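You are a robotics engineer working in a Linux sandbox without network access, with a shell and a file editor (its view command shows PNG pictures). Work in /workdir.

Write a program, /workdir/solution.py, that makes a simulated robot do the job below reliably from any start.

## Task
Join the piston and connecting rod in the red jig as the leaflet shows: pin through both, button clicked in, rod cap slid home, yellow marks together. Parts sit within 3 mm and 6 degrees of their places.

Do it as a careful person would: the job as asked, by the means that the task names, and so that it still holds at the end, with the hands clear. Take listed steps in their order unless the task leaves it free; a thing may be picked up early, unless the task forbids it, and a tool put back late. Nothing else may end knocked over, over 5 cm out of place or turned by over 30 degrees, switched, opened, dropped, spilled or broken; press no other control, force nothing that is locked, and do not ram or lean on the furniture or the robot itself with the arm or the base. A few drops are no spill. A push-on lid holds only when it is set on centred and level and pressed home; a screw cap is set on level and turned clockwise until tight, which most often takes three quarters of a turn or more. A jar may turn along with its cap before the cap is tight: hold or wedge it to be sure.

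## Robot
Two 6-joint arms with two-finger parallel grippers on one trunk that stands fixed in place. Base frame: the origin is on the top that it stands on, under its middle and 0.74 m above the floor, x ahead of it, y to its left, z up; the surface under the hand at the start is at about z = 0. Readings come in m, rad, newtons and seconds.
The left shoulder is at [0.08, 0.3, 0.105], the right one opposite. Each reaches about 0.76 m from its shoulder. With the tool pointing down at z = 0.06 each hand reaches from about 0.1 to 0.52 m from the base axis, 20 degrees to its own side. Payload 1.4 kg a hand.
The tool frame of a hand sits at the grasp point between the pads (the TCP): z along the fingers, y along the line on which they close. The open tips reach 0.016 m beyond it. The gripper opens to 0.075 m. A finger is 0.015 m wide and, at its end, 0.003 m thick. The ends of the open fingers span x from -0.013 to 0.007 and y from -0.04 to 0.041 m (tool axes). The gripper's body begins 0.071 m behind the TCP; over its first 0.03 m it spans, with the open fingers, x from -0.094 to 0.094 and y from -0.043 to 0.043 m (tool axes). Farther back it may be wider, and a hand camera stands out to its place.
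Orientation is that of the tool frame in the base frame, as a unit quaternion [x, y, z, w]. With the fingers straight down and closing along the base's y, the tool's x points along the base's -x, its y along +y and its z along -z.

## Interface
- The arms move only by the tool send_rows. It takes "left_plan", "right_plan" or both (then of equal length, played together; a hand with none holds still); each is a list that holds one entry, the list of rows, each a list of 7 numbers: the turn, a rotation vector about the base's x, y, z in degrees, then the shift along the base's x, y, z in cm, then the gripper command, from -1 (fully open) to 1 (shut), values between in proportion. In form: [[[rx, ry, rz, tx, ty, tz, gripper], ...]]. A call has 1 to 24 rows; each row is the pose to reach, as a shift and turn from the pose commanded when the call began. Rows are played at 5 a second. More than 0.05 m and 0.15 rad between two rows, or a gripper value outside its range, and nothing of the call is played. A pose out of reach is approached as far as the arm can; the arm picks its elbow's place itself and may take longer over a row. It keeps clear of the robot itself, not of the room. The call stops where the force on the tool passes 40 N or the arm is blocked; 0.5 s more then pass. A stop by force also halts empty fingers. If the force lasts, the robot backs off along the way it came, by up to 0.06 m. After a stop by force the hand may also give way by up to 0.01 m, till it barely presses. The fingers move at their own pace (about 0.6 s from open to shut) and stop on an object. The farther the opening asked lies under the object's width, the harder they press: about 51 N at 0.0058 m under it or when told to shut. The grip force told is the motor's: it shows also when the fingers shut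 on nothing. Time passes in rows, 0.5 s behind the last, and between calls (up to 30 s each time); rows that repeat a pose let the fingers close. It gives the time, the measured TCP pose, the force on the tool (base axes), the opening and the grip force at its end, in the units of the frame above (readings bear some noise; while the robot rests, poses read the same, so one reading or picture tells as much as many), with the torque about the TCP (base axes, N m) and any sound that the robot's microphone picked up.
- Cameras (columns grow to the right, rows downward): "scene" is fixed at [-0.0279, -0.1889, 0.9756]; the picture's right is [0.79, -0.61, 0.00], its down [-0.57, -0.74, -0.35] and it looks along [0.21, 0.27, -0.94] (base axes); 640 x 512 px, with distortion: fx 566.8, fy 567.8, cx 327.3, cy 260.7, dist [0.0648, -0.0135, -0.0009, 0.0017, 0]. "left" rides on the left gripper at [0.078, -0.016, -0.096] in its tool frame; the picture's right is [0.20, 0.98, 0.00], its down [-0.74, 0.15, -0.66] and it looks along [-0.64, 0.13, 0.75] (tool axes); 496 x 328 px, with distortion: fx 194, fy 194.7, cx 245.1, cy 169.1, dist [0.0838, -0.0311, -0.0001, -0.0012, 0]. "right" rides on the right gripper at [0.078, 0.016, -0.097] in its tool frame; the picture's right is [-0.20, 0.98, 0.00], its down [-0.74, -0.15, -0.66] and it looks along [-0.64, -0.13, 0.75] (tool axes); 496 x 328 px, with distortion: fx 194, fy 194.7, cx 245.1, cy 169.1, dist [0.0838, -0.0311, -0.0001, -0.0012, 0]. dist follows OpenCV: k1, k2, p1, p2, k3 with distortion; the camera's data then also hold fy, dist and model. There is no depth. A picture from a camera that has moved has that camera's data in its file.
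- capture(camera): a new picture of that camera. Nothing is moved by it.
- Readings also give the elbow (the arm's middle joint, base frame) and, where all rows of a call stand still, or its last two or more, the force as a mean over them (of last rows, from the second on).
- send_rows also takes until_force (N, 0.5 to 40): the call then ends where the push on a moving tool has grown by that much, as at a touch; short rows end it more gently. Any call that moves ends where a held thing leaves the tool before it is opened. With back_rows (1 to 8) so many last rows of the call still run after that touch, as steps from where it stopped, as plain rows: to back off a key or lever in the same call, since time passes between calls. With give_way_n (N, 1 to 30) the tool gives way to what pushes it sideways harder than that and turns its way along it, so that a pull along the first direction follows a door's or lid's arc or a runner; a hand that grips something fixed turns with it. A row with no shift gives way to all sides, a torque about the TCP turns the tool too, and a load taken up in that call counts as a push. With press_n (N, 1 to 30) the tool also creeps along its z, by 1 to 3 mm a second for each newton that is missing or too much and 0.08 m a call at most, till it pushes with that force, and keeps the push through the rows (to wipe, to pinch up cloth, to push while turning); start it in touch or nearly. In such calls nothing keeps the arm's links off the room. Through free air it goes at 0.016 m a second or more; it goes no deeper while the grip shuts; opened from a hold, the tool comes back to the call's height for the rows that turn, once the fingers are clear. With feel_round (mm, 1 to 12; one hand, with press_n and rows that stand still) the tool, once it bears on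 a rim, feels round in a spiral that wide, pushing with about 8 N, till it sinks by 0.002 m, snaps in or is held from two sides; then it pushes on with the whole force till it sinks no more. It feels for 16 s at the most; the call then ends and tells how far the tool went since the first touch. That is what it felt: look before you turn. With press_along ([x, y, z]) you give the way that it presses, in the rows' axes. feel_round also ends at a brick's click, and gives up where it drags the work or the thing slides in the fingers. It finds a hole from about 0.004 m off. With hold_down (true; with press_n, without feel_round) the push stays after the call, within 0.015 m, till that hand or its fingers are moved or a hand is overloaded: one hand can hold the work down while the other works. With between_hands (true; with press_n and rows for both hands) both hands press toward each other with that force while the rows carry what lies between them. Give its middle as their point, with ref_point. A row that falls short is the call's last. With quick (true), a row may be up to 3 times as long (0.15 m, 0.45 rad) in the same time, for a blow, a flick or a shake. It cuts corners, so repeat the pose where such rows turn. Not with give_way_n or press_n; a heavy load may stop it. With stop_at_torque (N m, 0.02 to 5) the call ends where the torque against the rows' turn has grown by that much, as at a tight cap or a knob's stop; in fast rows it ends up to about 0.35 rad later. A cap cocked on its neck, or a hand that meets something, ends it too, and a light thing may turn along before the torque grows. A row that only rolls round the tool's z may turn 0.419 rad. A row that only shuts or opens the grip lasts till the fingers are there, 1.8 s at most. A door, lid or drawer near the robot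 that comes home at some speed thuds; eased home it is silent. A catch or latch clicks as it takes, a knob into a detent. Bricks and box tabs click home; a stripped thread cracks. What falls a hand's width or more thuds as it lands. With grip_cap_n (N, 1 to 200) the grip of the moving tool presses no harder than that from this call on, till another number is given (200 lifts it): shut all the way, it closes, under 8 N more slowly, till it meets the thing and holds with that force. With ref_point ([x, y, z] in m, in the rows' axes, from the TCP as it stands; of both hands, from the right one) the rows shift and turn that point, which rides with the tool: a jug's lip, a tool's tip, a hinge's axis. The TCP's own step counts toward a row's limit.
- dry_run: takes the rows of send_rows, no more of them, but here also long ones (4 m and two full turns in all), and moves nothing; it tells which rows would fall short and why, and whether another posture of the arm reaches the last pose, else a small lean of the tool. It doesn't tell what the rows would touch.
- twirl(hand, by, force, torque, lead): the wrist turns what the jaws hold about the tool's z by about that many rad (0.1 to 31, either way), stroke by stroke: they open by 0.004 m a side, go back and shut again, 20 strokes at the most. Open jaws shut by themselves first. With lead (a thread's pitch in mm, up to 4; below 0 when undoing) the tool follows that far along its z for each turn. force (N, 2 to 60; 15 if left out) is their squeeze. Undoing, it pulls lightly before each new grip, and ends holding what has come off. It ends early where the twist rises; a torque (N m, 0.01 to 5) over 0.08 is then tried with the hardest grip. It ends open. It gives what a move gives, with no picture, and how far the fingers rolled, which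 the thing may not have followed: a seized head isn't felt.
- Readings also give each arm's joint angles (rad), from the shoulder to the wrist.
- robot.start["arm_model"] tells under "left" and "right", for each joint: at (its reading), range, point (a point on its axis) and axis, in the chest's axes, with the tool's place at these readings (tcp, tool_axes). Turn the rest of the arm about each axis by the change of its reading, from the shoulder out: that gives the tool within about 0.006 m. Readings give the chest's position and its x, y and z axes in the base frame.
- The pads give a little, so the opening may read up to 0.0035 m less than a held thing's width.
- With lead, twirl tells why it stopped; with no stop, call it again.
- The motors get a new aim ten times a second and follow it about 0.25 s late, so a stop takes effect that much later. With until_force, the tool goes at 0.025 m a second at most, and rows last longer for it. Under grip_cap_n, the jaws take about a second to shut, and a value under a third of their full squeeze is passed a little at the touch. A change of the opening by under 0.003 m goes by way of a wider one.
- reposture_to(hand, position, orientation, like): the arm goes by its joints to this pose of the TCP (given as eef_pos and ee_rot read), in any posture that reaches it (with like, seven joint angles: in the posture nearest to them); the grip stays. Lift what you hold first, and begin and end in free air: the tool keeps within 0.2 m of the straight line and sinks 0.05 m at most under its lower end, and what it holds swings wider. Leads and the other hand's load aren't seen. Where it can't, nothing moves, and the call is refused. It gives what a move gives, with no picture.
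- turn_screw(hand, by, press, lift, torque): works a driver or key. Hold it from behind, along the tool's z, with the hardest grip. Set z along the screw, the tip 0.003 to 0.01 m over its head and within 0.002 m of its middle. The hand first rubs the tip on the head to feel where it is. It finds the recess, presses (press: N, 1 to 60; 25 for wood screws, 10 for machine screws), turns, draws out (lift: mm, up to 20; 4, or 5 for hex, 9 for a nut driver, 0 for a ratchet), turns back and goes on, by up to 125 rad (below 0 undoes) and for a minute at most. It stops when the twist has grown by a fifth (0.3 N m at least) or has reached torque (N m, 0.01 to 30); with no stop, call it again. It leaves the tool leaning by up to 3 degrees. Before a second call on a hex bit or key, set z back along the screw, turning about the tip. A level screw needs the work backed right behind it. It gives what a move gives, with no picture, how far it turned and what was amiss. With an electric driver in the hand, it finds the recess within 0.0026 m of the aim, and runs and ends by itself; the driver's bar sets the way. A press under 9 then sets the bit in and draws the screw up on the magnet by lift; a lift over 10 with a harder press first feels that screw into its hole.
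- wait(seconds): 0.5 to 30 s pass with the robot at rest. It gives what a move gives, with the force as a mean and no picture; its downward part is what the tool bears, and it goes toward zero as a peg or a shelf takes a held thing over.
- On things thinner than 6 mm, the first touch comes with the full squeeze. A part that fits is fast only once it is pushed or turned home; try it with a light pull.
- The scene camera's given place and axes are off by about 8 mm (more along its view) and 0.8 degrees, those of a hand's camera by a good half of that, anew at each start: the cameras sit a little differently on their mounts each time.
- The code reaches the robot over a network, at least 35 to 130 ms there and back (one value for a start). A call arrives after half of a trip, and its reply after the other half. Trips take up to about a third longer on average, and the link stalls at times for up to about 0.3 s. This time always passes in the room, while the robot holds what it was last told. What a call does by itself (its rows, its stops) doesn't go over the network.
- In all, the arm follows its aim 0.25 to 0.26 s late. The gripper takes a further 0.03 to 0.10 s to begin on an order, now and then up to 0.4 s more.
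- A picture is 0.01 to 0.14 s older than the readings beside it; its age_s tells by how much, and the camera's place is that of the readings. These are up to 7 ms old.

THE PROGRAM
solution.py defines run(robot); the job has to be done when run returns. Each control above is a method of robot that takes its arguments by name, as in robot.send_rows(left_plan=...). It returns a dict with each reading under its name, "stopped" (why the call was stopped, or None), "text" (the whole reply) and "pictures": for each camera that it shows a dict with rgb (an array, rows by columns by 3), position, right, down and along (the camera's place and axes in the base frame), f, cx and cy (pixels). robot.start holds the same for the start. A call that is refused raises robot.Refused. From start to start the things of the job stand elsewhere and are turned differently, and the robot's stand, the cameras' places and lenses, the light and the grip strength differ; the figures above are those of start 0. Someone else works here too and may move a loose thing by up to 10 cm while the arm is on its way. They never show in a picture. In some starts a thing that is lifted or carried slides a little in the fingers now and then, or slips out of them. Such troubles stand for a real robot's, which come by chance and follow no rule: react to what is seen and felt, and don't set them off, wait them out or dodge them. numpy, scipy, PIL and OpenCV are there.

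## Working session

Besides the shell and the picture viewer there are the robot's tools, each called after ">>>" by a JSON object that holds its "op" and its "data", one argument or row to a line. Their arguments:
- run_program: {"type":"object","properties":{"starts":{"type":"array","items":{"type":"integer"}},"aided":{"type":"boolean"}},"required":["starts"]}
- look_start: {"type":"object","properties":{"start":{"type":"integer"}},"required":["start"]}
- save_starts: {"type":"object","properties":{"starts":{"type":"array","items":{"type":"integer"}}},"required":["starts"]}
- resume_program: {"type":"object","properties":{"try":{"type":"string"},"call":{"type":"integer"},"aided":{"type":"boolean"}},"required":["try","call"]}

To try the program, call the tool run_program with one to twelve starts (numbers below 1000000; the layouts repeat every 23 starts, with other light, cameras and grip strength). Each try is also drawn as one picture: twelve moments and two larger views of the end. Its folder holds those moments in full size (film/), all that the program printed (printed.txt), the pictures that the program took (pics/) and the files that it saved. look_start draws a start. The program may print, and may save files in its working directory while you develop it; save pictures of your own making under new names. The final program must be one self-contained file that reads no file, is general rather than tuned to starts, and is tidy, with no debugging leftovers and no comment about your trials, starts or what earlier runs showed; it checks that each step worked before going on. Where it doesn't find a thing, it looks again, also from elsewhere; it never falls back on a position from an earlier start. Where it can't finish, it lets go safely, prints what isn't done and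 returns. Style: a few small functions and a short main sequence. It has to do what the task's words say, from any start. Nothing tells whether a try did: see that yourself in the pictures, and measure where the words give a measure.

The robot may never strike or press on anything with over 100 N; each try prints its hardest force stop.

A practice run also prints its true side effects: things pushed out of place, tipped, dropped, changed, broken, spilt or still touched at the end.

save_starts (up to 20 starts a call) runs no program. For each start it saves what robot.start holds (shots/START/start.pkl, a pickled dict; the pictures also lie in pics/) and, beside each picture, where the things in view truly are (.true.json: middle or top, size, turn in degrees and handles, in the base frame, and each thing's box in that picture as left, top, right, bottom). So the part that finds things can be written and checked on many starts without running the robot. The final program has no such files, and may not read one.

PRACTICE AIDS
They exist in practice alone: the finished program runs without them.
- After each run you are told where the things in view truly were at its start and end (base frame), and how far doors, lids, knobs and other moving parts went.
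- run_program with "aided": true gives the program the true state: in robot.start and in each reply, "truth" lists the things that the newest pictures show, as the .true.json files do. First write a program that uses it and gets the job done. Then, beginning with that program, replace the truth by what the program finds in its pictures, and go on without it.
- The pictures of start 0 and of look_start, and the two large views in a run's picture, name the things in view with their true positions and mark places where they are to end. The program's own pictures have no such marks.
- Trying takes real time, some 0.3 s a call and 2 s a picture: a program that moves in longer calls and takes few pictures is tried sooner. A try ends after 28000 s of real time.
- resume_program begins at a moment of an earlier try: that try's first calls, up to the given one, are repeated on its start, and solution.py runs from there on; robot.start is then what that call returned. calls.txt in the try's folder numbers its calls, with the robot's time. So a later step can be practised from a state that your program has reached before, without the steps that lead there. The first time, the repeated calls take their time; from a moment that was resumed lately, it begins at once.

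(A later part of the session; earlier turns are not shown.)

```bash
cd /workdir/dev; cat p6_arm.py p4_kin.py p5_belief.py; cat rec.py show.py t23.py t50.py seg.sh sum.sh
```

```text
# ---------------------------------------------------------------- one arm

class Setback(Exception):
    """A move or a step did not work out."""


STIFFNESS = np.array([80, 80, 80, 10, 10, 10.0])
FRICTION = np.array([7, 18, 20, 21, 16, 14]) * 1e-3
SUBSETS = np.array(list(itertools.product((0, 1), repeat=6)))[1:, None]

# How the true joints differ from their readings, as mean and doubt: a fixed offset, a sag under the hand's
# weight and some play for each, then the lean of the arm's foot.
FAULTS = np.array([(0, 0.017)] * 6 + [(0, 0), (0.025, 0.02), (0, 0.025), (0.12, 0.04), (0.11, 0.04), (0.05, 0.05)]
                  + [(-0.002, 0.002)] * 6 + [(0, 0.005)] * 2)
DRIFT = spread(1.2, 0.3)
FOLDED = np.array([0, -0.62, 1.78, 1.35, np.pi / 2, 0])


def reading(reply, name):
    return pose(reply[f"{name}_eef_pos"], Rotation.from_quat(reply[f"{name}_ee_rot"]).as_matrix())


def eased(count):
    return (1 - np.cos(np.linspace(0, np.pi, count + 1)[1:, None])) / 2


class Arm:
    """Drives the soft joints of one arm: each is aimed past its goal by as much as friction holds it back."""

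    def __init__(self, robot, name, belief, sounds):
        self.robot, self.belief, self.sounds = robot, belief, sounds
        self.name, self.side = name, 1 if name == "left" else -1
        self.opening, self.held, self.hold, self.weight = 0.075, None, None, 0.0
        self.finger_fits, self.tried = 0, []
        self.read(robot.start)
        self.mount = inv(links(self.side, self.q)[6]) @ View(robot.start["pictures"][name]).T
        self.aim, self.seen_at, self.heading = self.q.copy(), self.q.copy(), np.zeros(6)
        self.friction, self.bias, self.rest = FRICTION.copy(), np.zeros(6), FOLDED
        belief.put(name, FAULTS[:, 0], np.diag(FAULTS[:, 1] ** 2))
        belief.put(f"{name} drift", np.zeros(6), DRIFT)
        belief.put(f"{name} camera", self.mount, spread((3, 3, 7), 0.4, self.mount))

    def read(self, reply):
        """Takes the joints' readings, sharpened by the tool's pose, which is told in finer steps."""
        q, scale = np.array(reply[f"{self.name}_joint angles"])[JOINTS], np.array([6, 6, 6, 1, 1, 1])
        slopes = jacobian(self.side, q) * scale[:, None]
        miss = gap(links(self.side, q)[6], reading(reply, self.name)) * scale
        self.q = q + np.linalg.solve(slopes.T @ slopes + np.eye(6), slopes.T @ miss)
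        self.width = reply[f"{self.name}_gripper_width"]
        self.sounds += re.findall("snap|pop", str(reply.get("heard")))

    def kinship(self, q):
        """How much of the error that is left over at the last look still holds at q."""
        return np.exp(-np.sum((q - self.seen_at) ** 2) / (2 * 0.35 ** 2))

    def model(self, q):
        """The true pose of the tool at readings q, as a function of the belief."""
        slopes, kinship = jacobian(self.side, q), self.kinship(q)
        reach = -(slopes[:3] + np.cross(slopes[3:].T, -0.1 * links(self.side, q)[6][:3, 2]).T)[2]
        foot, terms = pose((0.06, 0.3 * self.side, 0)), np.array([np.ones(6), reach, self.heading])

        def tool(mean):
            faults = mean[self.name]
            T = links(self.side, q + (faults[:18].reshape(3, 6) * terms).sum(axis=0))[6]
            return moved(foot @ pose(turn=(*faults[18:], 0)) @ inv(foot) @ T, kinship * mean[f"{self.name} drift"])
        return tool

    def tool(self, q=None):
        return self.model(self.q if q is None else q)(self.belief.mean)

    def age_drift(self):
        name, kinship = f"{self.name} drift", self.kinship(self.q)
        slopes = kinship * np.eye(len(self.belief.cov))[self.belief.slots[name]]
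        self.belief.put(name, kinship * self.belief.mean[name], (1 - kinship ** 2) * DRIFT + 0.01 * DRIFT, slopes)
        self.seen_at = self.q.copy()

    def true(self, q):
        return q + self.belief.mean[self.name][:6]

    def readings(self, tools):
        """Roughly the readings for a stack of true tool poses."""
        return joints_for(self.side, tools) - self.belief.mean[self.name][:6]

    def joints(self, T):
        """The readings at which the tool truly has pose T."""
        q = joints_for(self.side, T)
        for _ in range(2):
            if np.isnan(q).any():
                raise Setback("out of reach")
            q = joints_for(self.side, T @ inv(self.tool(q)) @ links(self.side, q)[6])
        if not (slack(q) > 0.03):
            raise Setback("out of reach")
        return q

    def send(self, aims):
        """Plays the aims as rows, with more rows between them where they lie too far apart."""
        tools = [links(self.side, self.aim)[6]]
        for start, end in zip([self.aim, *aims], np.clip(aims, LEAST + 0.04, MOST - 0.04)):
            step = gap(tools[-1], links(self.side, end)[6])
            count = 1 + int(max(np.linalg.norm(step[:3]) / 0.04, np.linalg.norm(step[3:]) / 0.125))
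            tools += list(links(self.side, np.linspace(start, end, count + 1)[1:])[6])
        self.aim = end
        for k in range(0, len(tools) - 1, 24):
            steps = [gap(tools[k], T) for T in tools[k + 1:k + 25]]
            rows = [[*(step[3:] / DEG), *(100 * step[:3]), float(np.clip(1 - self.opening / 0.0375, -1, 1))] for step in steps]
            reply = self.robot.send_rows(**{f"{self.name}_plan": [rows]})
            self.read(reply)
            if reply["stopped"] or any("out of reach" in key for key in reply):
                self.rest_aim()
                raise Setback(f"the {self.name} arm was held up: {reply['stopped'] or 'out of reach'}")

    def rest_aim(self):
        """After a stop it is open what the motors aim at, so they are told anew to stay where they are."""
        self.aim = self.q.copy()
        T = links(self.side, self.q)[6]
        with contextlib.suppress(self.robot.Refused):
            self.read(self.robot.reposture_to(hand=self.name, position=T[:3, 3].tolist(), like=np.insert(self.q, 2, 0).tolist(),
                                              orientation=Rotation.from_matrix(T[:3, :3]).as_quat().tolist()))

    def load(self, q, force=0, point=None):
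        """How far the aim must lie past q for the hand to carry its load and push with a force at a point."""
        slopes = lever(0 * Z if point is None else point - self.tool(q)[:3, 3]) @ jacobian(self.side, q)
        return slopes[:3].T @ (force + self.weight * Z) / STIFFNESS

    def follow(self, path, force=0, learn=False):
        """Moves along a path of readings; a slow move in free air teaches the joints' friction."""
        start, last, aim, aims = self.q, self.q, self.q + self.bias, []
        for q in path:
            going = np.abs(q - last) > 0.0015
            self.heading = np.where(going, np.sign(q - last), self.heading)
            last = np.where(going, q, last)
            aim = np.where(going, q + self.bias + self.friction * self.heading, aim)
            aims.append(aim + self.load(q, force))
        self.send(aims + aims[-1:])
        if learn:
            short = np.where(last != start, last - self.q, 0).clip(-0.012, 0.012)
            self.bias = self.bias + 0.2 * short
            self.friction = np.clip(self.friction + 0.2 * short * self.heading, 0.5 * FRICTION, 2 * FRICTION)

    def sweep(self, postures):
        """Goes through postures on straight lines of the joints, easing into each."""
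        path = [self.q]
        for q in postures:
            path += list(path[-1] + (q - path[-1]) * eased(3 + int(np.abs(q - path[-1]).max() / 0.085)))
        self.follow(path[1:])

    def glide(self, T, speed=0.04, force=None):
        """Goes to a pose on a straight line; a force, be it nil, is given for a move in touch with something."""
        start = self.tool()
        step = gap(start, T)
        count = 3 + int(max(np.linalg.norm(step[:3]) / (0.2 * speed), np.linalg.norm(step[3:]) / 0.06))
        path = [self.joints(moved(start, step * share)) for share in eased(count)]
        self.follow(path, 0 if force is None else force, force is None)

    def settle(self, T, point, within=0.8 * MM, length=0.03, force=None):
        """Nudges as few joints as will do until the tool has pose T, judged at a point; turns count by a length."""
        for _ in range(4):
            weigh = np.diag([1, 1, 0.5, length, length, length]) @ lever(point - self.tool()[:3, 3])
            miss, slopes = weigh @ gap(self.tool(), T), weigh @ jacobian(self.side, self.q) * SUBSETS
            if np.linalg.norm(miss) < within:
                return
            steps = np.linalg.pinv(slopes) @ miss
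            left = np.einsum("ijk,ik->ij", slopes, steps) - miss
            best = np.argmin((left ** 2).sum(axis=1) + 0.0025 ** 2 * (slopes ** 2).sum(axis=(1, 2)))
            self.follow(self.q + steps[best] * eased(4), 0 if force is None else force, force is None)

    def press(self, force, point):
        """Bears on what the hand touches at a point with a growing force, and eases off again."""
        push = self.load(self.q, force, point)
        push = push + self.friction * np.tanh(push / self.friction)
        self.send(self.q + self.bias + push * np.r_[np.linspace(0.2, 1, 7), 1, 1, 1][:, None])
        self.send(np.linspace(self.aim, self.q + self.bias, 4)[1:])

    def grip(self, opening):
        """Opens or shuts the fingers with the arm at ease."""
        self.opening, self.weight = opening, 0.0
        self.send([self.q + self.bias] * 5)


def slack(q):
    """How far the joints are from their ends."""
    return np.nan_to_num(np.minimum(q - LEAST, MOST - q).min(axis=-1), nan=-1)


# ---------------------------------------------------------------- the arms' build

JOINTS = [0, 1, 3, 4, 5, 6]
LEAST = np.array([-2.583, -1.536, 0.45, -1.536, 0.035, -2.059])
MOST = np.array([3.019, 2.059, 3.054, 1.536, 3.107, 2.059])
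UPPER, FORE, FORE_LIFT, KNUCKLE = 0.264, 0.245, 0.060, 0.0741
TOOL = pose((0.166, 0, -0.044), [(0, 0, 1), (0, 1, 0), (-1, 0, 0)])


def links(side, q):
    """Poses of the six links and the tool for joint angles q; side is 1 for the left arm, -1 for the right."""
    q = np.moveaxis(q, -1, 0)
    steps = (turns(2, -side * q[0], (0.06, 0.3 * side, 0.105)), turns(1, q[1], (0.02, 0, 0)),
             turns(1, q[2] - np.pi / 2, (0, 0, UPPER)), turns(1, q[3], (FORE, 0, FORE_LIFT)),
             turns(2, side * (q[4] - np.pi / 2), (KNUCKLE, 0, 0)), turns(0, -side * q[5]), TOOL)
    return list(itertools.accumulate(steps, np.matmul))


def jacobian(side, q):
    frames = links(side, q)
    axes = np.array([sign * T[:3, k] for T, k, sign in zip(frames, (2, 1, 1, 1, 2, 0), (-side, 1, 1, 1, side, -side))])
    return np.vstack([np.cross(axes, [frames[6][:3, 3] - T[:3, 3] for T in frames[:6]]).T, axes.T])


def joints_for(side, tools):
    """Joint angles for a stack of tool poses; NaN where the arm is too short."""
    wrist = tools @ inv(TOOL)
    x, y, z = np.moveaxis(wrist[..., :3, 3] - (0.06, 0.3 * side, 0.105), -1, 0)
    bearing = np.arctan2(y, x)
    R = turns(2, -bearing) @ wrist
    pitch = np.pi / 2 - np.arctan2(R[..., 0, 0], -R[..., 2, 0])
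    out, up = np.hypot(x, y) - 0.02 - KNUCKLE * np.cos(pitch), z + KNUCKLE * np.sin(pitch)
    far, fore = np.hypot(out, up), np.hypot(FORE, FORE_LIFT)
    with np.errstate(invalid="ignore"):
        shoulder = np.arctan2(out, up) - np.arccos((UPPER ** 2 + far ** 2 - fore ** 2) / (2 * UPPER * far))
        elbow = np.arccos((far ** 2 - UPPER ** 2 - fore ** 2) / (2 * UPPER * fore)) + np.arctan2(FORE_LIFT, FORE)
    return np.stack([-side * bearing, shoulder, elbow, pitch - shoulder - elbow + np.pi / 2,
                     np.pi / 2 + side * np.arcsin(R[..., 1, 0].clip(-1, 1)),
                     side * np.arctan2(R[..., 1, 2], R[..., 1, 1])], axis=-1)


def beads(start, end, count):
    """A row of balls, each x, y, z and radius, from mm."""
    return np.linspace(start, end, count) * MM


LINK_BALLS = [beads((0, 0, -70, 45), (10, 0, 0, 48), 3),
              np.vstack([beads((0, 0, 40, 42), (0, 0, 190, 36), 5), beads((0, 0, 225, 48), (0, 0, 264, 50), 2)]),
              np.vstack([beads((25, 0, 30, 48), (60, 0, 60, 42), 2), beads((100, 0, 60, 32), (215, 0, 60, 32), 4)]),
              np.vstack([beads((0, 0, 0, 42), (40, 0, 45, 36), 2), beads((74, 0, 50, 38), (74, 0, 15, 38), 2)]),
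              beads((0, 0, 0, 40), (60, 0, 0, 36), 3)]


def finger_balls():
    rows = [beads((-48, 9, -44, 9), (-64, 10, -52, 9), 2), beads((-80, 12, -61, 11), (0, 15, -58, 14), 5)]
    for z in (15.7, 10, 4, -3, -11, -21, -33, -45):
        low, high, thick = finger_section(z)
        r = thick / 2
        rows.append(beads((low + r, r, min(z, 16 - r), r), (high - r, r, min(z, 16 - r), r), 3 + (z < 12)))
    return np.vstack(rows)


FINGER_BALLS = finger_balls()

# The roots of the open fingers and the camera, with the berth that the robot keeps between them and itself.
BERTH_BALLS = np.vstack([*(beads((-80, y, -61, 22), (0, y, -58, 25), 5) for y in (-51, 51)),
                         beads((85, -17, -104, 25), (85, 17, -104, 25), 2)])


def hand_balls(side, width):
    """The fingers, the gripper's body and the camera on its stalk, in the tool frame."""
    finger = FINGER_BALLS + (0, width / 2, 0, 0)
    body = [beads((-78, y, -86, 19), (-8, y, -86, 19), 4) for y in (-28, 0, 28)]
    camera = beads((-5, -3 * side, -118, 12), (60, -13 * side, -110, 12), 4), beads(*[(85, -17 * side, -104, 21)] * 2, 1)
    return np.vstack([finger, finger * (1, -1, 1, 1), *body, *camera])


def part_balls(name):
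    points = KINDS[name].shape.at
    return np.pad(points[::len(points) // 50], ((0, 0), (0, 1)), constant_values=2 * MM)


def place_balls(T, balls):
    """Balls that ride on a stack of poses."""
    centres = balls[:, :3] @ np.swapaxes(T[..., :3, :3], -1, -2) + T[..., None, :3, 3]
    return np.concatenate([centres, np.broadcast_to(balls[:, 3:], centres.shape[:-1] + (1,))], axis=-1)


def arm_balls(side, q, in_hand):
    frames = links(side, q)
    return np.concatenate([*map(place_balls, frames, LINK_BALLS), place_balls(frames[6], in_hand)], axis=-2)


# ---------------------------------------------------------------- belief

def nudged(value, step):
    return moved(value, step) if value.ndim == 2 else value + step


class Belief:
    """Kalman filter over named poses and vectors. A function of the means gives any pose that depends on them."""

    def __init__(self):
        self.mean, self.slots, self.cov = {}, {}, np.zeros((0, 0))

    def put(self, name, value, doubt, slopes=0):
        """Sets a value; slopes tell how it depends on what was believed before."""
        known = len(self.cov)
        slot = self.slots.setdefault(name, np.arange(known, known + len(doubt)))
        change = np.eye(max(known, slot[-1] + 1), known)
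        change[slot] = slopes
        self.mean[name], self.cov = value, change @ self.cov @ change.T
        self.cov[np.ix_(slot, slot)] += doubt

    def linearise(self, function):
        T, slopes = function(self.mean), np.zeros((6, len(self.cov)))
        for name, value in self.mean.items():
            def change(step):
                return gap(T, function({**self.mean, name: nudged(value, step * 1e-5)})) / 1e-5

            slot = self.slots[name]
            if np.abs(change(np.sqrt(np.arange(2, len(slot) + 2)))).max() > 1e-7:
                slopes[:, slot] = np.array([change(step) for step in np.eye(len(slot))]).T
        return T, slopes

    def derive(self, name, function, doubt):
        T, slopes = self.linearise(function)
        self.put(name, T, doubt, slopes)

    def loosen(self, name, doubt):
        self.cov[np.ix_(self.slots[name], self.slots[name])] += doubt

    def update(self, slopes, weight, pull, blur):
        """Takes in a measurement in information form, made no sharper than the covariance blur."""
        soften = np.linalg.inv(np.eye(6) + weight @ blur)
        weight, pull, cross = soften @ weight, soften @ pull, self.cov @ slopes.T
        gain = cross @ np.linalg.inv(np.eye(6) + weight @ slopes @ cross)
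        step, self.cov = gain @ pull, self.cov - gain @ weight @ cross.T
        self.cov = (self.cov + self.cov.T) / 2
        self.mean = {name: nudged(value, step[self.slots[name]]) for name, value in self.mean.items()}
"development aids: logs of calls, views and moves"
from lib import *
import lib, traceback, resource
class Recorder:
    def __init__(s,robot): s.robot=robot; s.start=robot.start; s.Refused=robot.Refused; s.log=[('start',{},robot.start)]
    def __getattr__(s,k):
        def call(**kw):
            if len(s.log)>LIMIT: raise RuntimeError('call limit')
            t=time.time(); r=getattr(s.robot,k)(**kw); r['wall']=time.time()-t; s.log.append((k,kw,r)); return r
        return call
LOOKS=[]; MOVES=[]; LIMIT=520
_look=Cell.look
def look(cell,arm=None):
    t=time.process_time(); v=_look(cell,arm); r=cell.robot.log[-1][2]; cam=arm.name if arm else 'scene'
    LOOKS.append(dict(call=len(cell.robot.log)-1,cam=cam,pic=r['pictures'][cam],T=v.T.copy(),open=v.open.copy(),bench=(v.rgb/np.maximum(v.colour,1e-6))[v.colour.min(2)>.1][0],
        things={n:cell.where(n) for n in cell.known},truth=r.get('truth'),fits={n:(f.score,f.shown,f.surprise,f.T) for n,f in v.fits.items()},
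        arms={a.name:dict(q=a.q.copy(),aim=a.aim.copy(),heading=a.heading.copy(),width=a.width,tool=a.tool(),held=a.held) for a in cell.arms},mean={k:m.copy() for k,m in cell.belief.mean.items()}))
    note(f"look {len(LOOKS)-1} {cam} c{len(cell.robot.log)-1} "+' '.join(f'{n[:4]}={f.score:.2f}/{f.shown:.1f}/{f.surprise:.0f}' for n,f in v.fits.items()))
    return v
Cell.look=look
_follow=Arm.follow
def follow(a,path,*k,**kw):
    q0=a.q.copy(); b,fr=a.bias.copy(),a.friction.copy(); r=_follow(a,path,*k,**kw)
    MOVES.append(dict(arm=a.name,q0=q0,goal=np.array(path[-1]),prev=np.array(path[max(-4,-len(path))]),q=a.q.copy(),aim=a.aim.copy(),heading=a.heading.copy(),n=len(path),bias=b,friction=fr,weight=a.weight,args=(k,kw),call=len(a.robot.log)-1))
    return r
Arm.follow=follow
def note(*a):
    with open('notes.txt','a') as f: print(*a,file=f)
lib.note=note
def guarded(job):
    def run(robot):
        robot=Recorder(robot); t0=time.time(); c0=time.process_time()
        try: job(robot)
        except Exception as e: note(traceback.format_exc()); print('EXC',repr(e)[:200])
        note(f'wall {time.time()-t0:.0f} cpu {time.process_time()-c0:.0f} robot',{k:(sum(c[0]==k for c in robot.log),round(sum(c[2].get('wall',0) for c in robot.log if c[0]==k))) for k in {c[0] for c in robot.log}},'MB',resource.getrusage(0).ru_maxrss//1024)
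        pickle.dump(dict(looks=LOOKS,moves=MOVES,start=robot.start,calls=[(k,kw,{a:b for a,b in r.items() if a!='pictures'}) for k,kw,r in robot.log]),open('rec.pkl','wb'))
        LOOKS.clear(); MOVES.clear()
    return run
def things(cell):
    for k,kw,r in cell.robot.log[::-1]:
        if r.get('truth'): t=r['truth']; return t['things'] if isinstance(t,dict) else t
    return []
def state(cell,tag,*more):
    J=cell.where('jig'); o=f'{tag} c{len(cell.robot.log)-1}: '
    for n in PARTS:
        if n in cell.known:
            g=gap(FLAT,inv(J)@cell.where(n))
            if abs(g[1])<.06 and -.08<g[0]<.22: o+=f'{n} {(g[:3]*1000).round(1)} {(g[3:]/DEG).round(1)} '
    note(o,*more)
def checkpoint(cell,tag):
    r=cell.robot; n=len(r.log)-1+getattr(cell,'offset',0)
    d=dict(belief=cell.belief,known=cell.known,seen=cell.seen,bench=cell.bench,arms=[{k:(None if k=='hold' else v) for k,v in a.__dict__.items() if k not in('robot','belief')} for a in cell.arms],call=n,more={k:v for k,v in cell.__dict__.items() if k in('sounds',)})
    pickle.dump(d,open(f'cp_{n}.pkl','wb')); return n
def restore(robot,path):
    d=pickle.load(open(path,'rb')); cell=Cell.__new__(Cell); cell.robot,cell.belief,cell.known,cell.seen,cell.bench,cell.views,cell.offset=robot,d['belief'],d['known'],d['seen'],d['bench'],[],d['call']; cell.__dict__.update(d['more']); cell.lost=[]
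    cell.arms=[Arm.__new__(Arm) for _ in d['arms']]
    for a,x in zip(cell.arms,d['arms']): a.__dict__.update(x); a.robot,a.belief=robot,cell.belief
    return cell
def now(cell): return len(cell.robot.log)-1
def logged(cls,name):
    f=getattr(cls,name)
    def g(h,*a,**k):
        r=f(h,*a,**k); last=next(c[2] for c in h.cell.robot.log[::-1] if c[0]!='capture')
        o=h.offset() if name!='let_go' else np.zeros(3); e=gap(FLAT,inv(h.cell.where('jig'))@pose(turn=(h.arm.tool()@h.in_hand()@inv(h.target((0,0,0))))[:3,:3])@h.cell.where('jig'))[3:]/DEG*(name!='let_go')
        note(f"  {name}{str(a).replace(' ','').replace('np.float64','')[:44]} c{now(h.cell)} at {o.round(1)} {e.round(1)} F{np.array(last[h.arm.name+'_contact_force'])} w{h.arm.width*1000:.1f}",' '.join(h.cell.sounds)); return r
    setattr(cls,name,g)
for n in('go','line_up','press','let_go','arrive'): logged(Carrier,n)
def wrap(name,before=None,after=None):
    f=getattr(lib,name)
    def g(*a,**k):
        if before: before(*a,**k)
        r=f(*a,**k)
        if after: after(r,*a,**k)
        return r
    g.__name__=name; setattr(lib,name,g)
TN={'piston':'piston','rod':'connecting rod','pin':'gudgeon pin','button':'pin button','cap':'rod cap'}
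def true_of(cell,n): return next((t for t in things(cell) if t['name']==TN[n]),None)
def versus(cell,n,T=None):
    t=true_of(cell,n); T=cell.where(n) if T is None else T; m=carry(T,KINDS[n].shape.middle)
    return f"{n} {m.round(3)} tilt {angle(T[:3,2],Z):.0f}"+(f" | true off {((m-t['centre'])*1000).round()} tilt {t['tilt']}" if t else '')
wrap('take',lambda cell,name,hold:note(f'take {name} {hold.arm.name} lean {angle((hold.pose@hold.grip)[:3,2],-Z):.0f} open {hold.opening*1000:.0f} c{now(cell)}',versus(cell,name)),
     lambda r,cell,name,hold:note(f'  width {hold.arm.width*1000:.1f} in hand',(gap(inv(hold.grip),cell.belief.mean[name])*1000).round(1)))
wrap('confirm',None,lambda r,cell,name,T:note(f'confirm {r} c{now(cell)}',versus(cell,name,None if r else T)))
wrap('relocate',lambda cell,name:note(f'relocate {name} c{now(cell)}'))
wrap('set_down',lambda cell,hold:note(f'set_down lean {angle((hold.pose@hold.grip)[:3,2],-Z):.0f} at {hold.pose[:3,3].round(3)} tilt {angle(hold.pose[:3,2],Z):.0f}'))
def judged(cell):
    t={n:true_of(cell,n) for n in PARTS}
    return ' '.join(f"{n[:3]}{((np.array(x['centre'])-t['piston']['centre'])@cell.where('jig')[:3,:3]*1000).round()}t{x['tilt']}" for n,x in t.items() if x and t['piston'] and n!='piston' and x['centre'][2]>.04)
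wrap('attempt',lambda cell,step:note(f'STEP {step.__name__} call {checkpoint(cell,step.__name__)}'),lambda r,cell,step:'jig' in cell.known and state(cell,'after',judged(cell)))
def _print(*a):
    note('PRINT',*a)
    if 'done' not in a[0] or 'NOT' in a[0]: print(*a)
lib.print=_print
wrap('nudge',lambda cell,name:note(f'nudge {name} c{now(cell)}'))
"show.py run [look indices] : pictures with the believed things drawn in"
from cal import *
def rec(run): return pickle.load(open(f'/workdir/runs/{run}/rec.pkl','rb'))
def remake(l):
    v=View(l['pic']); v.T=l['T']; v.open=l['open']; v.balance(l['bench'])
    v.screens=[(KINDS[n].shape,T) for n,T in l['things'].items()]+[(FIXTURES,FLAT)]+([(BACKDROP,l['things']['jig'])] if 'jig' in l['things'] else [])
    if l['cam']!='scene': a=l['arms'][l['cam']]; v.screens.append((fingers_shape(round(a['width']/MM),True),a['tool']))
    return v
if __name__=='__main__':
    R=rec(sys.argv[1]); sc=float(sys.argv[2]); ids=[int(a) for a in sys.argv[3:]] or range(len(R['looks'])); ims=[]
    for i in ids:
        l=R['looks'][i]; v=remake(l); it=[s for s in v.screens if s[0] not in (FIXTURES,BACKDROP)]
        if l['cam']=='scene': ims.append(cv2.resize(draw(v,it,sc,None,False),None,fx=.62,fy=.62,interpolation=cv2.INTER_AREA) if len(ids)>2 else draw(v,it,sc,None,False))
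        else:
            im=draw(v,it,sc); ims.append(im[int(90*sc):] if sc<3 else im[int(100*sc):,int(130*sc):int(370*sc)])
    sheet(ims,int(1990//ims[-1].shape[1]),labels=list(ids))
"t23 run thing scale half calls... : crops round a thing, looks chosen by call number"
from t10 import *
R=rec(sys.argv[1]); n=sys.argv[2]; sc=float(sys.argv[3]); half=int(sys.argv[4]); ims=[]; lab=[]
for a in sys.argv[5:]:
    plain=a.endswith('p'); c=int(a.rstrip('p')); l=min(R['looks'],key=lambda l:abs(l['call']-c)); v=remake(l)
    T=l['things'].get(n); p=carry(T,KINDS[n].shape.middle) if T is not None else np.array(tru(l,n)['centre'])
    ims.append(draw(v,[] if plain else [s for s in v.screens if s[0] not in (FIXTURES,BACKDROP)],sc,(p,half))); lab.append(f"c{l['call']}")
sheet(ims,max(1,int(1990//ims[0].shape[1])),labels=lab)
"t50 run part from to : truth of a part, when it changes"
from t10 import *
R=rec(sys.argv[1]); last=None; J=R['looks'][-1]['things']['jig']
for i,(k,kw,r) in enumerate(R['calls']):
    if not int(sys.argv[3])<=i<=int(sys.argv[4]) or not r.get('truth'): continue
    t=tru(r,sys.argv[2])
    if t and (last is None or np.linalg.norm(np.array(t['centre'])-last['centre'])>.002 or abs(t['tilt']-last['tilt'])>3):
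        print(i,k[:4],t['centre'],(carry(inv(J),t['centre'])*1000).round(),t['tilt'],t['yaw'],r.get('heard','')); last=t
#!/bin/bash
# seg.sh run from to : notes between two STEP call numbers
awk -v a=$2 -v b=$3 '/^STEP/{n=$NF} n>=a && n<b' /workdir/runs/$1/notes.txt | sed -E 's/ (crad|sock|leaf|fing)=[^ ]*//g; s/  +/ /g; s/\[ /[/g; s/ \]/]/g; s/^look [0-9]+ /look /' | cut -c1-${4:-170}
#!/bin/bash
for d in /workdir/runs/$1_start*; do echo -n "$(basename $d) $(tail -1 $d/notes.txt | cut -d' ' -f1-4) MB$(tail -1 $d/notes.txt | awk '{print $NF}'): "; grep -E "^STEP|^PRINT" $d/notes.txt | grep -v ": done" | sed 's/STEP //; s/ call /@/; s/PRINT Setback: /!/; s/the \(left\|right\) arm was held up: //' | cut -c1-40 | tr '\n' ';'; echo; done
```

```bash
cd /workdir/dev; ./seg.sh 026_start12 180 262 200; cat drops.py
```

```text
STEP insert_button call 228
look right c230 jig=0.76/0.2/0 cap=0.73/0.5/3 butt=0.82/1.0/0
take button left lean 20 open 41 c230 button [0.25 -0.148 0.006] tilt 0 | true off [0. 2. -2.] tilt 0
look left c234 jig=0.59/0.2/1 cap=0.77/0.8/0 butt=0.64/1.0/1
 width 21.4 in hand [0.9 0. 0.6 0. 6.1 0.]
look left c239 jig=0.61/0.2/1 cap=0.74/1.0/7 butt=0.64/0.7/3
look left c241 jig=0.65/0.4/1 rod=0.45/0.3/1 cap=0.47/0.5/0 butt=0.63/0.7/0 pist=0.40/0.9/0
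 arrive() c241 at [1.9 -1.2 54.5] [0.8 -0.4 0.1] F[3.1 -3.3 2.8] w21.4 
 go((0,0,10),None) c242 at [13.7 0.5 14.7] [0. -3.4 -0.7] F[-1.9 -3.8 6.2] w21.4 
look left c243 jig=0.60/0.3/4 rod=0.52/0.3/1 cap=0.44/0.4/0 butt=0.16/0.7/0 pist=0.40/0.9/0
 line_up((0,0,10),0.8) c247 at [14.4 1. 12.8] [0.1 -2.7 -1.1] F[1.3 -3.1 -0.8] w21.4 
 go((0,0,-3),(0,0,0)) c248 at [16.4 7.4 7.] [2.3 -4.2 -0.8] F[3.1 -6.9 4.7] w21.4 
 go((0,0,10),None) c249 at [11. 6.8 12.1] [1.2 -2.4 -0.6] F[-4.5 -1.7 -3.5] w21.4 
look left c250 jig=0.33/0.4/7 rod=0.54/0.3/1 cap=0.05/0.2/1 butt=0.00/0.7/0 pist=0.45/0.9/0
 line_up((0,0,10),0.8) c254 at [11.7 7.8 13.3] [1.3 -2. -0.8] F[3. -3.2 -0.7] w21.4 
 go((0,0,-3),(0,0,0)) c255 at [11.5 16.8 7.4] [4.6 -2.9 -0.3] F[2.3 -4.5 3.1] w21.4 
 go((1.5,0,10),None) c256 at [8.4 9.5 13.7] [2.2 -1.7 -0.4] F[-2.2 1.3 -2.4] w21.4 
look left c257 jig=0.23/0.4/5 rod=0.46/0.3/1 butt=0.55/0.7/0 pist=0.45/0.9/0
 line_up((1.5,0,10),0.8) c261 at [7.6 10.8 12.8] [1.4 -1.6 -0.1] F[-1.5 -1. -0.8] w21.4 
 go((1.5,0,-3),(0,0,0)) c262 at [11.1 15.9 9.1] [4.5 -2.8 0.4] F[7.2 -3.3 6.4] w21.4 
 go((-1.5,0,10),None) c263 at [7.5 9.7 14.2] [1.9 -2. -0.5] F[-2.8 -0.7 -2.] w21.4 
look left c264 jig=0.22/0.4/5 rod=0.57/0.3/1 butt=0.65/0.6/0 pist=0.42/0.9/3
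 line_up((-1.5,0,10),0.8) c268 at [7. 11. 13.5] [1.4 -1.2 -0.8] F[-1.1 -1.9 0.7] w21.4 
 go((-1.5,0,-3),(0,0,0)) c269 at [10.1 15.4 10.4] [4.2 -3.2 0.3] F[4.7 -3.2 5.7] w21.4 
 go((0,1.5,10),None) c270 at [6.8 11.9 13.6] [2.2 -1.6 -0.1] F[-2.1 -0.6 -1.] w21.4 
look left c271 jig=0.23/0.5/4 rod=0.57/0.3/2 butt=0.61/0.7/0 pist=0.42/0.9/3
 line_up((0,1.5,10),0.8) c275 at [7.5 11.7 12.7] [1.5 -1.4 0.] F[0.1 -1.3 0.2] w21.4 
 go((0,1.5,-3),(0,0,0)) c276 at [10.3 15.2 10.1] [4.1 -2.9 0.3] F[4.5 -4.3 5.9] w21.4 
 go((0,-1.5,10),None) c277 at [8.5 9.8 14.9] [2.5 -1.9 -0.1] F[0.5 0.5 -0.4] w21.4 
look left c278 jig=0.26/0.4/3 rod=0.56/0.3/1 butt=0.63/0.6/0 pist=0.40/0.9/3
 line_up((0,-1.5,10),0.8) c282 at [7.5 8.9 14.9] [1.1 -1.3 0.1] F[-1.6 -0.8 1.8] w21.4 
 go((0,-1.5,-3),(0,0,0)) c283 at [10.4 13.8 11.1] [4.2 -2.8 0.5] F[6.4 -5. 6.2] w21.4 
PRINT Setback: the button does not go down into its place.
set_down lean 20 at [0.25 -0.148 0.006] tilt 0
look left c286 jig=0.64/0.4/0 cap=0.62/0.2/1 butt=0.58/0.7/0 pist=0.50/0.9/2
look left c288 jig=0.58/0.3/1 cap=0.76/1.0/0 butt=0.53/0.7/0
 arrive() c288 at [-18.1 0.5 49.5] [0.5 3.6 1.3] F[-3.8 11.3 -3.2] w21.4 
 go((0,0,6),) c289 at [-12. -2.5 8.5] [-0.5 2.5 0.9] F[1. -0.6 3.7] w21.4 
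 go((0,0,-3),(0,0,0)) c290 at [-13.2 -2.8 0.4] [-0.8 2.6 0.5] F[0.4 -0.4 6.] w21.4 
 let_go() c292 at [0. 0. 0.] [-0. 0. -0.] F[0.3 -0.3 -5.] w41.5 
relocate button c292
look left c294 jig=0.60/0.7/1 rod=0.55/0.4/1 cap=0.23/0.4/1
look left c296 jig=0.63/0.4/1 rod=0.53/0.6/3 cap=0.67/0.8/0
confirm True c296 button [0.247 -0.134 0.007] tilt 0 | true off [0. 2. -1.] tilt 0
after c296: piston [-25.8 -0. 51.3] [0.7 2.7 0.5] rod [-26.3 -0.8 51.] [-0.1 -0. 0.] pin [-26.6 0.5 51.6] [0. 0.1 0.] rod[83. -1. -1.]t0
"practice only: lets parts fall on the way, to try the recovery"
from rec import *
import rec
rec.LIMIT=620
DONE=set(); RNG=np.random.default_rng(int(os.getcwd().split('start')[-1])+int(os.getcwd().split('/')[-1][:3]))
WHICH=dict(piston=1,rod=.6,pin=.6,button=.6,cap=.7); WATCH=[]
_sweep=Arm.sweep
def sweep(a,postures):
    if not a.held or a.held in DONE: return _sweep(a,postures)
    DONE.add(a.held)
    if RNG.random()>WHICH[a.held]: return _sweep(a,postures)
    path=[a.q]
    for q in postures: path+=list(path[-1]+(q-path[-1])*eased(3+int(np.abs(q-path[-1]).max()/.085)))
    a.follow(path[1:max(3,int(RNG.uniform(0,.7)*len(path)))])
    note(f'DROP {a.held} from {(a.tool()@a.belief.mean[a.held])[:3,3].round(3)} jig frame {(inv(a.belief.mean["jig"])@a.tool()@a.belief.mean[a.held])[:3,3].round(3)} c{len(a.robot.log)-1}'); WATCH[:]=[a.held]
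    a.opening=a.hold.width+.014; a.send([a.aim]*6); a.opening=0; a.send([a.aim]*5)
    raise Setback('let fall for practice')
Arm.sweep=sweep
_l=Cell.look
def look2(cell,arm=None):
    v=_l(cell,arm)
    t=WATCH and true_of(cell,WATCH[0])
    if t: note(f"LANDED {WATCH.pop()} {t['centre']} jig frame {carry(inv(cell.where('jig')),t['centre']).round(3)} tilt {t['tilt']} yaw {t['yaw']}")
    return v
Cell.look=look2
```

```bash
cd /workdir/dev; grep -n "^STEP" ../runs/026_start12/notes.txt; ./seg.sh 026_start12 150 228 200 | tail -45; ./r t23.py 026_start12 pin 5 50 193 195 202 209 223 228 195p 202p 209p 228p; cat t10.py
```

```text
1:STEP survey call 0
10:STEP find_parts call 18
29:STEP seat_piston call 50
48:STEP seat_piston call 79
84:STEP lay_rod call 128
99:STEP slide_rod call 151
116:STEP insert_pin call 177
144:STEP insert_button call 228
189:STEP insert_button call 296
195:STEP insert_button call 310
234:STEP lay_cap call 373
246:STEP lay_cap call 387
263:STEP lay_cap call 413
292:STEP slide_cap call 464
309:STEP retire call 489
STEP slide_rod call 151
take rod left lean 10 open 40 c151 rod [0.254 0.011 0.052] tilt 0 | true off [-1. 1. -0.] tilt 0
look left c153 jig=0.72/0.5/1 rod=0.60/0.9/0 cap=0.45/0.2/0 pin=0.57/1.0/1
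 width 21.8 in hand [0.8 0. 0.6 0. -3.6 0.]
look left c157 jig=0.69/0.3/1 rod=0.71/0.3/0 cap=0.63/0.3/2
 go((33,0,0),array([-2.5,0.,0.])) c158 at [29.1 -0.8 0.9] [-0.3 0.9 0.3] F[2.9 -8.7 2.1] w21.8 
look left c159 jig=0.68/0.3/1 rod=0.72/0.3/0
 line_up((33,0,0),1,0.06,array([-2.5,0.,0.])) c163 at [28.8 -0.9 0.9] [-0.2 0.7 0.4] F[1.8 -5.2 -1.3] w21.8 
 go((12,0,0),array([-2.5,0.,0.])) c164 at [7.3 -1.7 1.2] [-0.1 1. 0.7] F[4. -8.2 1.3] w21.8 
look left c165 jig=0.70/0.2/0 pist=0.53/0.3/3
 line_up((12,0,0),0.8,0.06,array([-2.5,0.,0.])) c169 at [7.9 -1.8 0.9] [-0.1 1.1 0.6] F[-0.9 0.8 0.9] w21.8 
 go((-5,0,0),array([-2.5,0.,0.])) c170 at [-3.5 -0.7 -0.4] [0.3 -0.1 0.2] F[3.4 -10.3 1.2] w21.8 
look left c171 pist=0.49/0.5/3
 let_go(0.051000000000000004,) c173 at [0. 0. 0.] [-0. 0. -0.] F[0.7 0.2 -4.3] w39.8 
look left c175 jig=0.60/0.6/1 rod=0.63/0.8/2 cap=0.64/1.0/1 pin=0.58/1.0/0 pist=0.56/0.7/0
look left c177 jig=0.65/0.7/0 rod=0.56/0.7/0 pin=0.31/1.0/0 pist=0.46/0.9/0
after c177: piston [-26.3 0.3 51.2] [-0.2 -0.2 -0.1] rod [-27.5 0.1 51.] [0.1 -0.4 -0.2] rod[82. -1. -1.]t0
STEP insert_pin call 177
look right c181 cap=0.70/1.0/7 butt=0.84/1.0/3 pin=0.78/1.0/0
take pin right lean 30 open 37 c181 pin [0.305 -0.179 0.024] tilt 0 | true off [1. 2. -0.] tilt 0
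look right c183 cap=0.76/1.0/1 pin=0.77/1.0/3
 width 17.9 in hand [-0.6 0. -1.5 0. 2.2 0.]
look right c190 cap=0.76/1.0/1 pin=0.50/0.8/2
look right c193 pin=0.49/0.8/0 pist=0.52/0.8/2
 arrive() c193 at [0.7 -0.7 56.1] [0.3 0.5 -0.] F[-3.7 -10.5 -6.4] w17.9 
 go((0,0,28),None) c194 at [1.5 0.7 25.8] [-0.1 -0.4 -0.3] F[3.6 8.9 3.8] w17.9 
look right c195 pin=0.78/0.8/1 pist=0.61/0.7/1
 line_up((0,0,28),0.8) c199 at [1.8 -0.4 30.1] [0.1 -1.6 -0.4] F[-1.6 -5.5 -0.7] w17.9 
 go((0,0,-3),(0,0,0)) c200 at [1.3 -1.1 22.6] [1. 1.5 -0.] F[1.7 2.9 11.7] w17.9 
 go((0,0,28),None) c201 at [1.4 0.2 29.2] [0.4 0.1 -0.1] F[-5.3 -9.1 -5.9] w17.9 
look right c202 pin=0.63/1.0/4 pist=0.60/0.7/1
 line_up((0,0,28),0.8) c206 at [12.6 -4.8 27.6] [-1.2 -3.3 0.] F[-5. -9.7 0.1] w17.9 
 go((0,0,-3),(0,0,0)) c207 at [4.3 -1.5 25.4] [0.8 1.4 0.1] F[0.4 0.3 11.8] w17.9 
 go((1.5,0,28),None) c208 at [5. -1.2 27.4] [-0.1 -0.6 0.2] F[-5.3 -11.7 -4.3] w17.9 
look right c209 pin=0.63/0.9/3 pist=0.58/0.7/1
 line_up((1.5,0,28),0.8) c213 at [7.5 -1.5 24.8] [-0.1 -1.6 -0.9] F[-0.7 -3.4 0.6] w17.9 
 go((1.5,0,-3),(0,0,0)) c214 at [-11. 7.5 20.7] [1.9 4.1 -0.3] F[-1.6 -2.3 8.8] w17.9 
 go((-1.5,0,28),None) c215 at [-4. 3.6 25.8] [0.1 0.1 -0.2] F[-3.5 -10. -4.5] w17.7 
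look right c216 pin=0.20/0.9/4 pist=0.49/0.6/7
 line_up((-1.5,0,28),0.8) c220 at [-2.6 -0.7 25.1] [-1.2 -0.3 0.4] F[1.2 3.5 -2.6] w17.7 
 go((-1.5,0,-3),(0,0,0)) c221 at [-7.1 0.9 15.5] [1. 2.3 0.] F[4.1 4.4 6.3] w17.7 
 press((0,0,-6),) c223 at [-5.3 0.9 13.4] [0.6 1.9 -0.] F[-0.2 -1.2 1.4] w17.7 
 let_go() c225 at [0. 0. 0.] [-0. -0. 0.] F[-3.9 -8.2 -5.5] w36.7 
look right c228 jig=0.70/0.5/2 rod=0.70/0.6/1 butt=0.74/0.6/0 pist=0.52/1.0/0
after c228: piston [-26.6 0.5 51.7] [0.1 0.2 -0.1] rod [-27.5 0.2 51.1] [0.1 -0.4 -0.3] pin [-26.6 0.5 51.7] [0.1 0.2 -0.1] rod[83. -1. -1.]t0 pin[-4. 2. 46.]t28
from show import *
NAMES={'piston':'piston','rod':'connecting rod','pin':'gudgeon pin','button':'pin button','cap':'rod cap'}
def tru(l,n):
    t=l['truth']; t=t['things'] if isinstance(t,dict) else t
    return next((x for x in t or [] if x['name']==NAMES[n]),None)
if __name__=='__main__':
  for run in sys.argv[1:]:
    R=rec(run)
    E=np.array([(m['goal']-m['q'])*m['heading'] for m in R['moves']])*1000; print('short mrad',E.mean(0),E.std(0)); print(R['moves'][-1]['friction']*1000,R['moves'][-1]['bias']*1000)
    print({k:(v*1000).round() for k,v in R['looks'][-1]['mean'].items() if k in('left','right')})
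    J=R['looks'][-1]['things']; print({n:(carry(inv(J['jig']),T[:3,3])*1000).round() for n,T in J.items()},J['jig'][:3,3])
    for i,l in enumerate(R['looks']):
        if 'jig' not in l['things']: continue
        v=remake(l); out=f"{i:2d} {l['cam'][0]} "; t0=time.time()
        for n in PARTS:
            F=search(v,n,carry(l['things']['jig'],[.07,0,0]),.55); t=tru(l,n)
            out+=f'| {n[:3]}'+('* ' if t else '  ')
            for f in F[:2]:
                e=np.linalg.norm(carry(f.T,KINDS[n].shape.middle)-t['centre'])*1000 if t else 999
                if f.merit>.28 or e<15: out+=f"{f.merit:.2f}/{f.shown:.1f}"+(f"e{e:.0f} " if e<40 else 'X ')
        print(out,f'{time.time()-t0:.0f}s')
```

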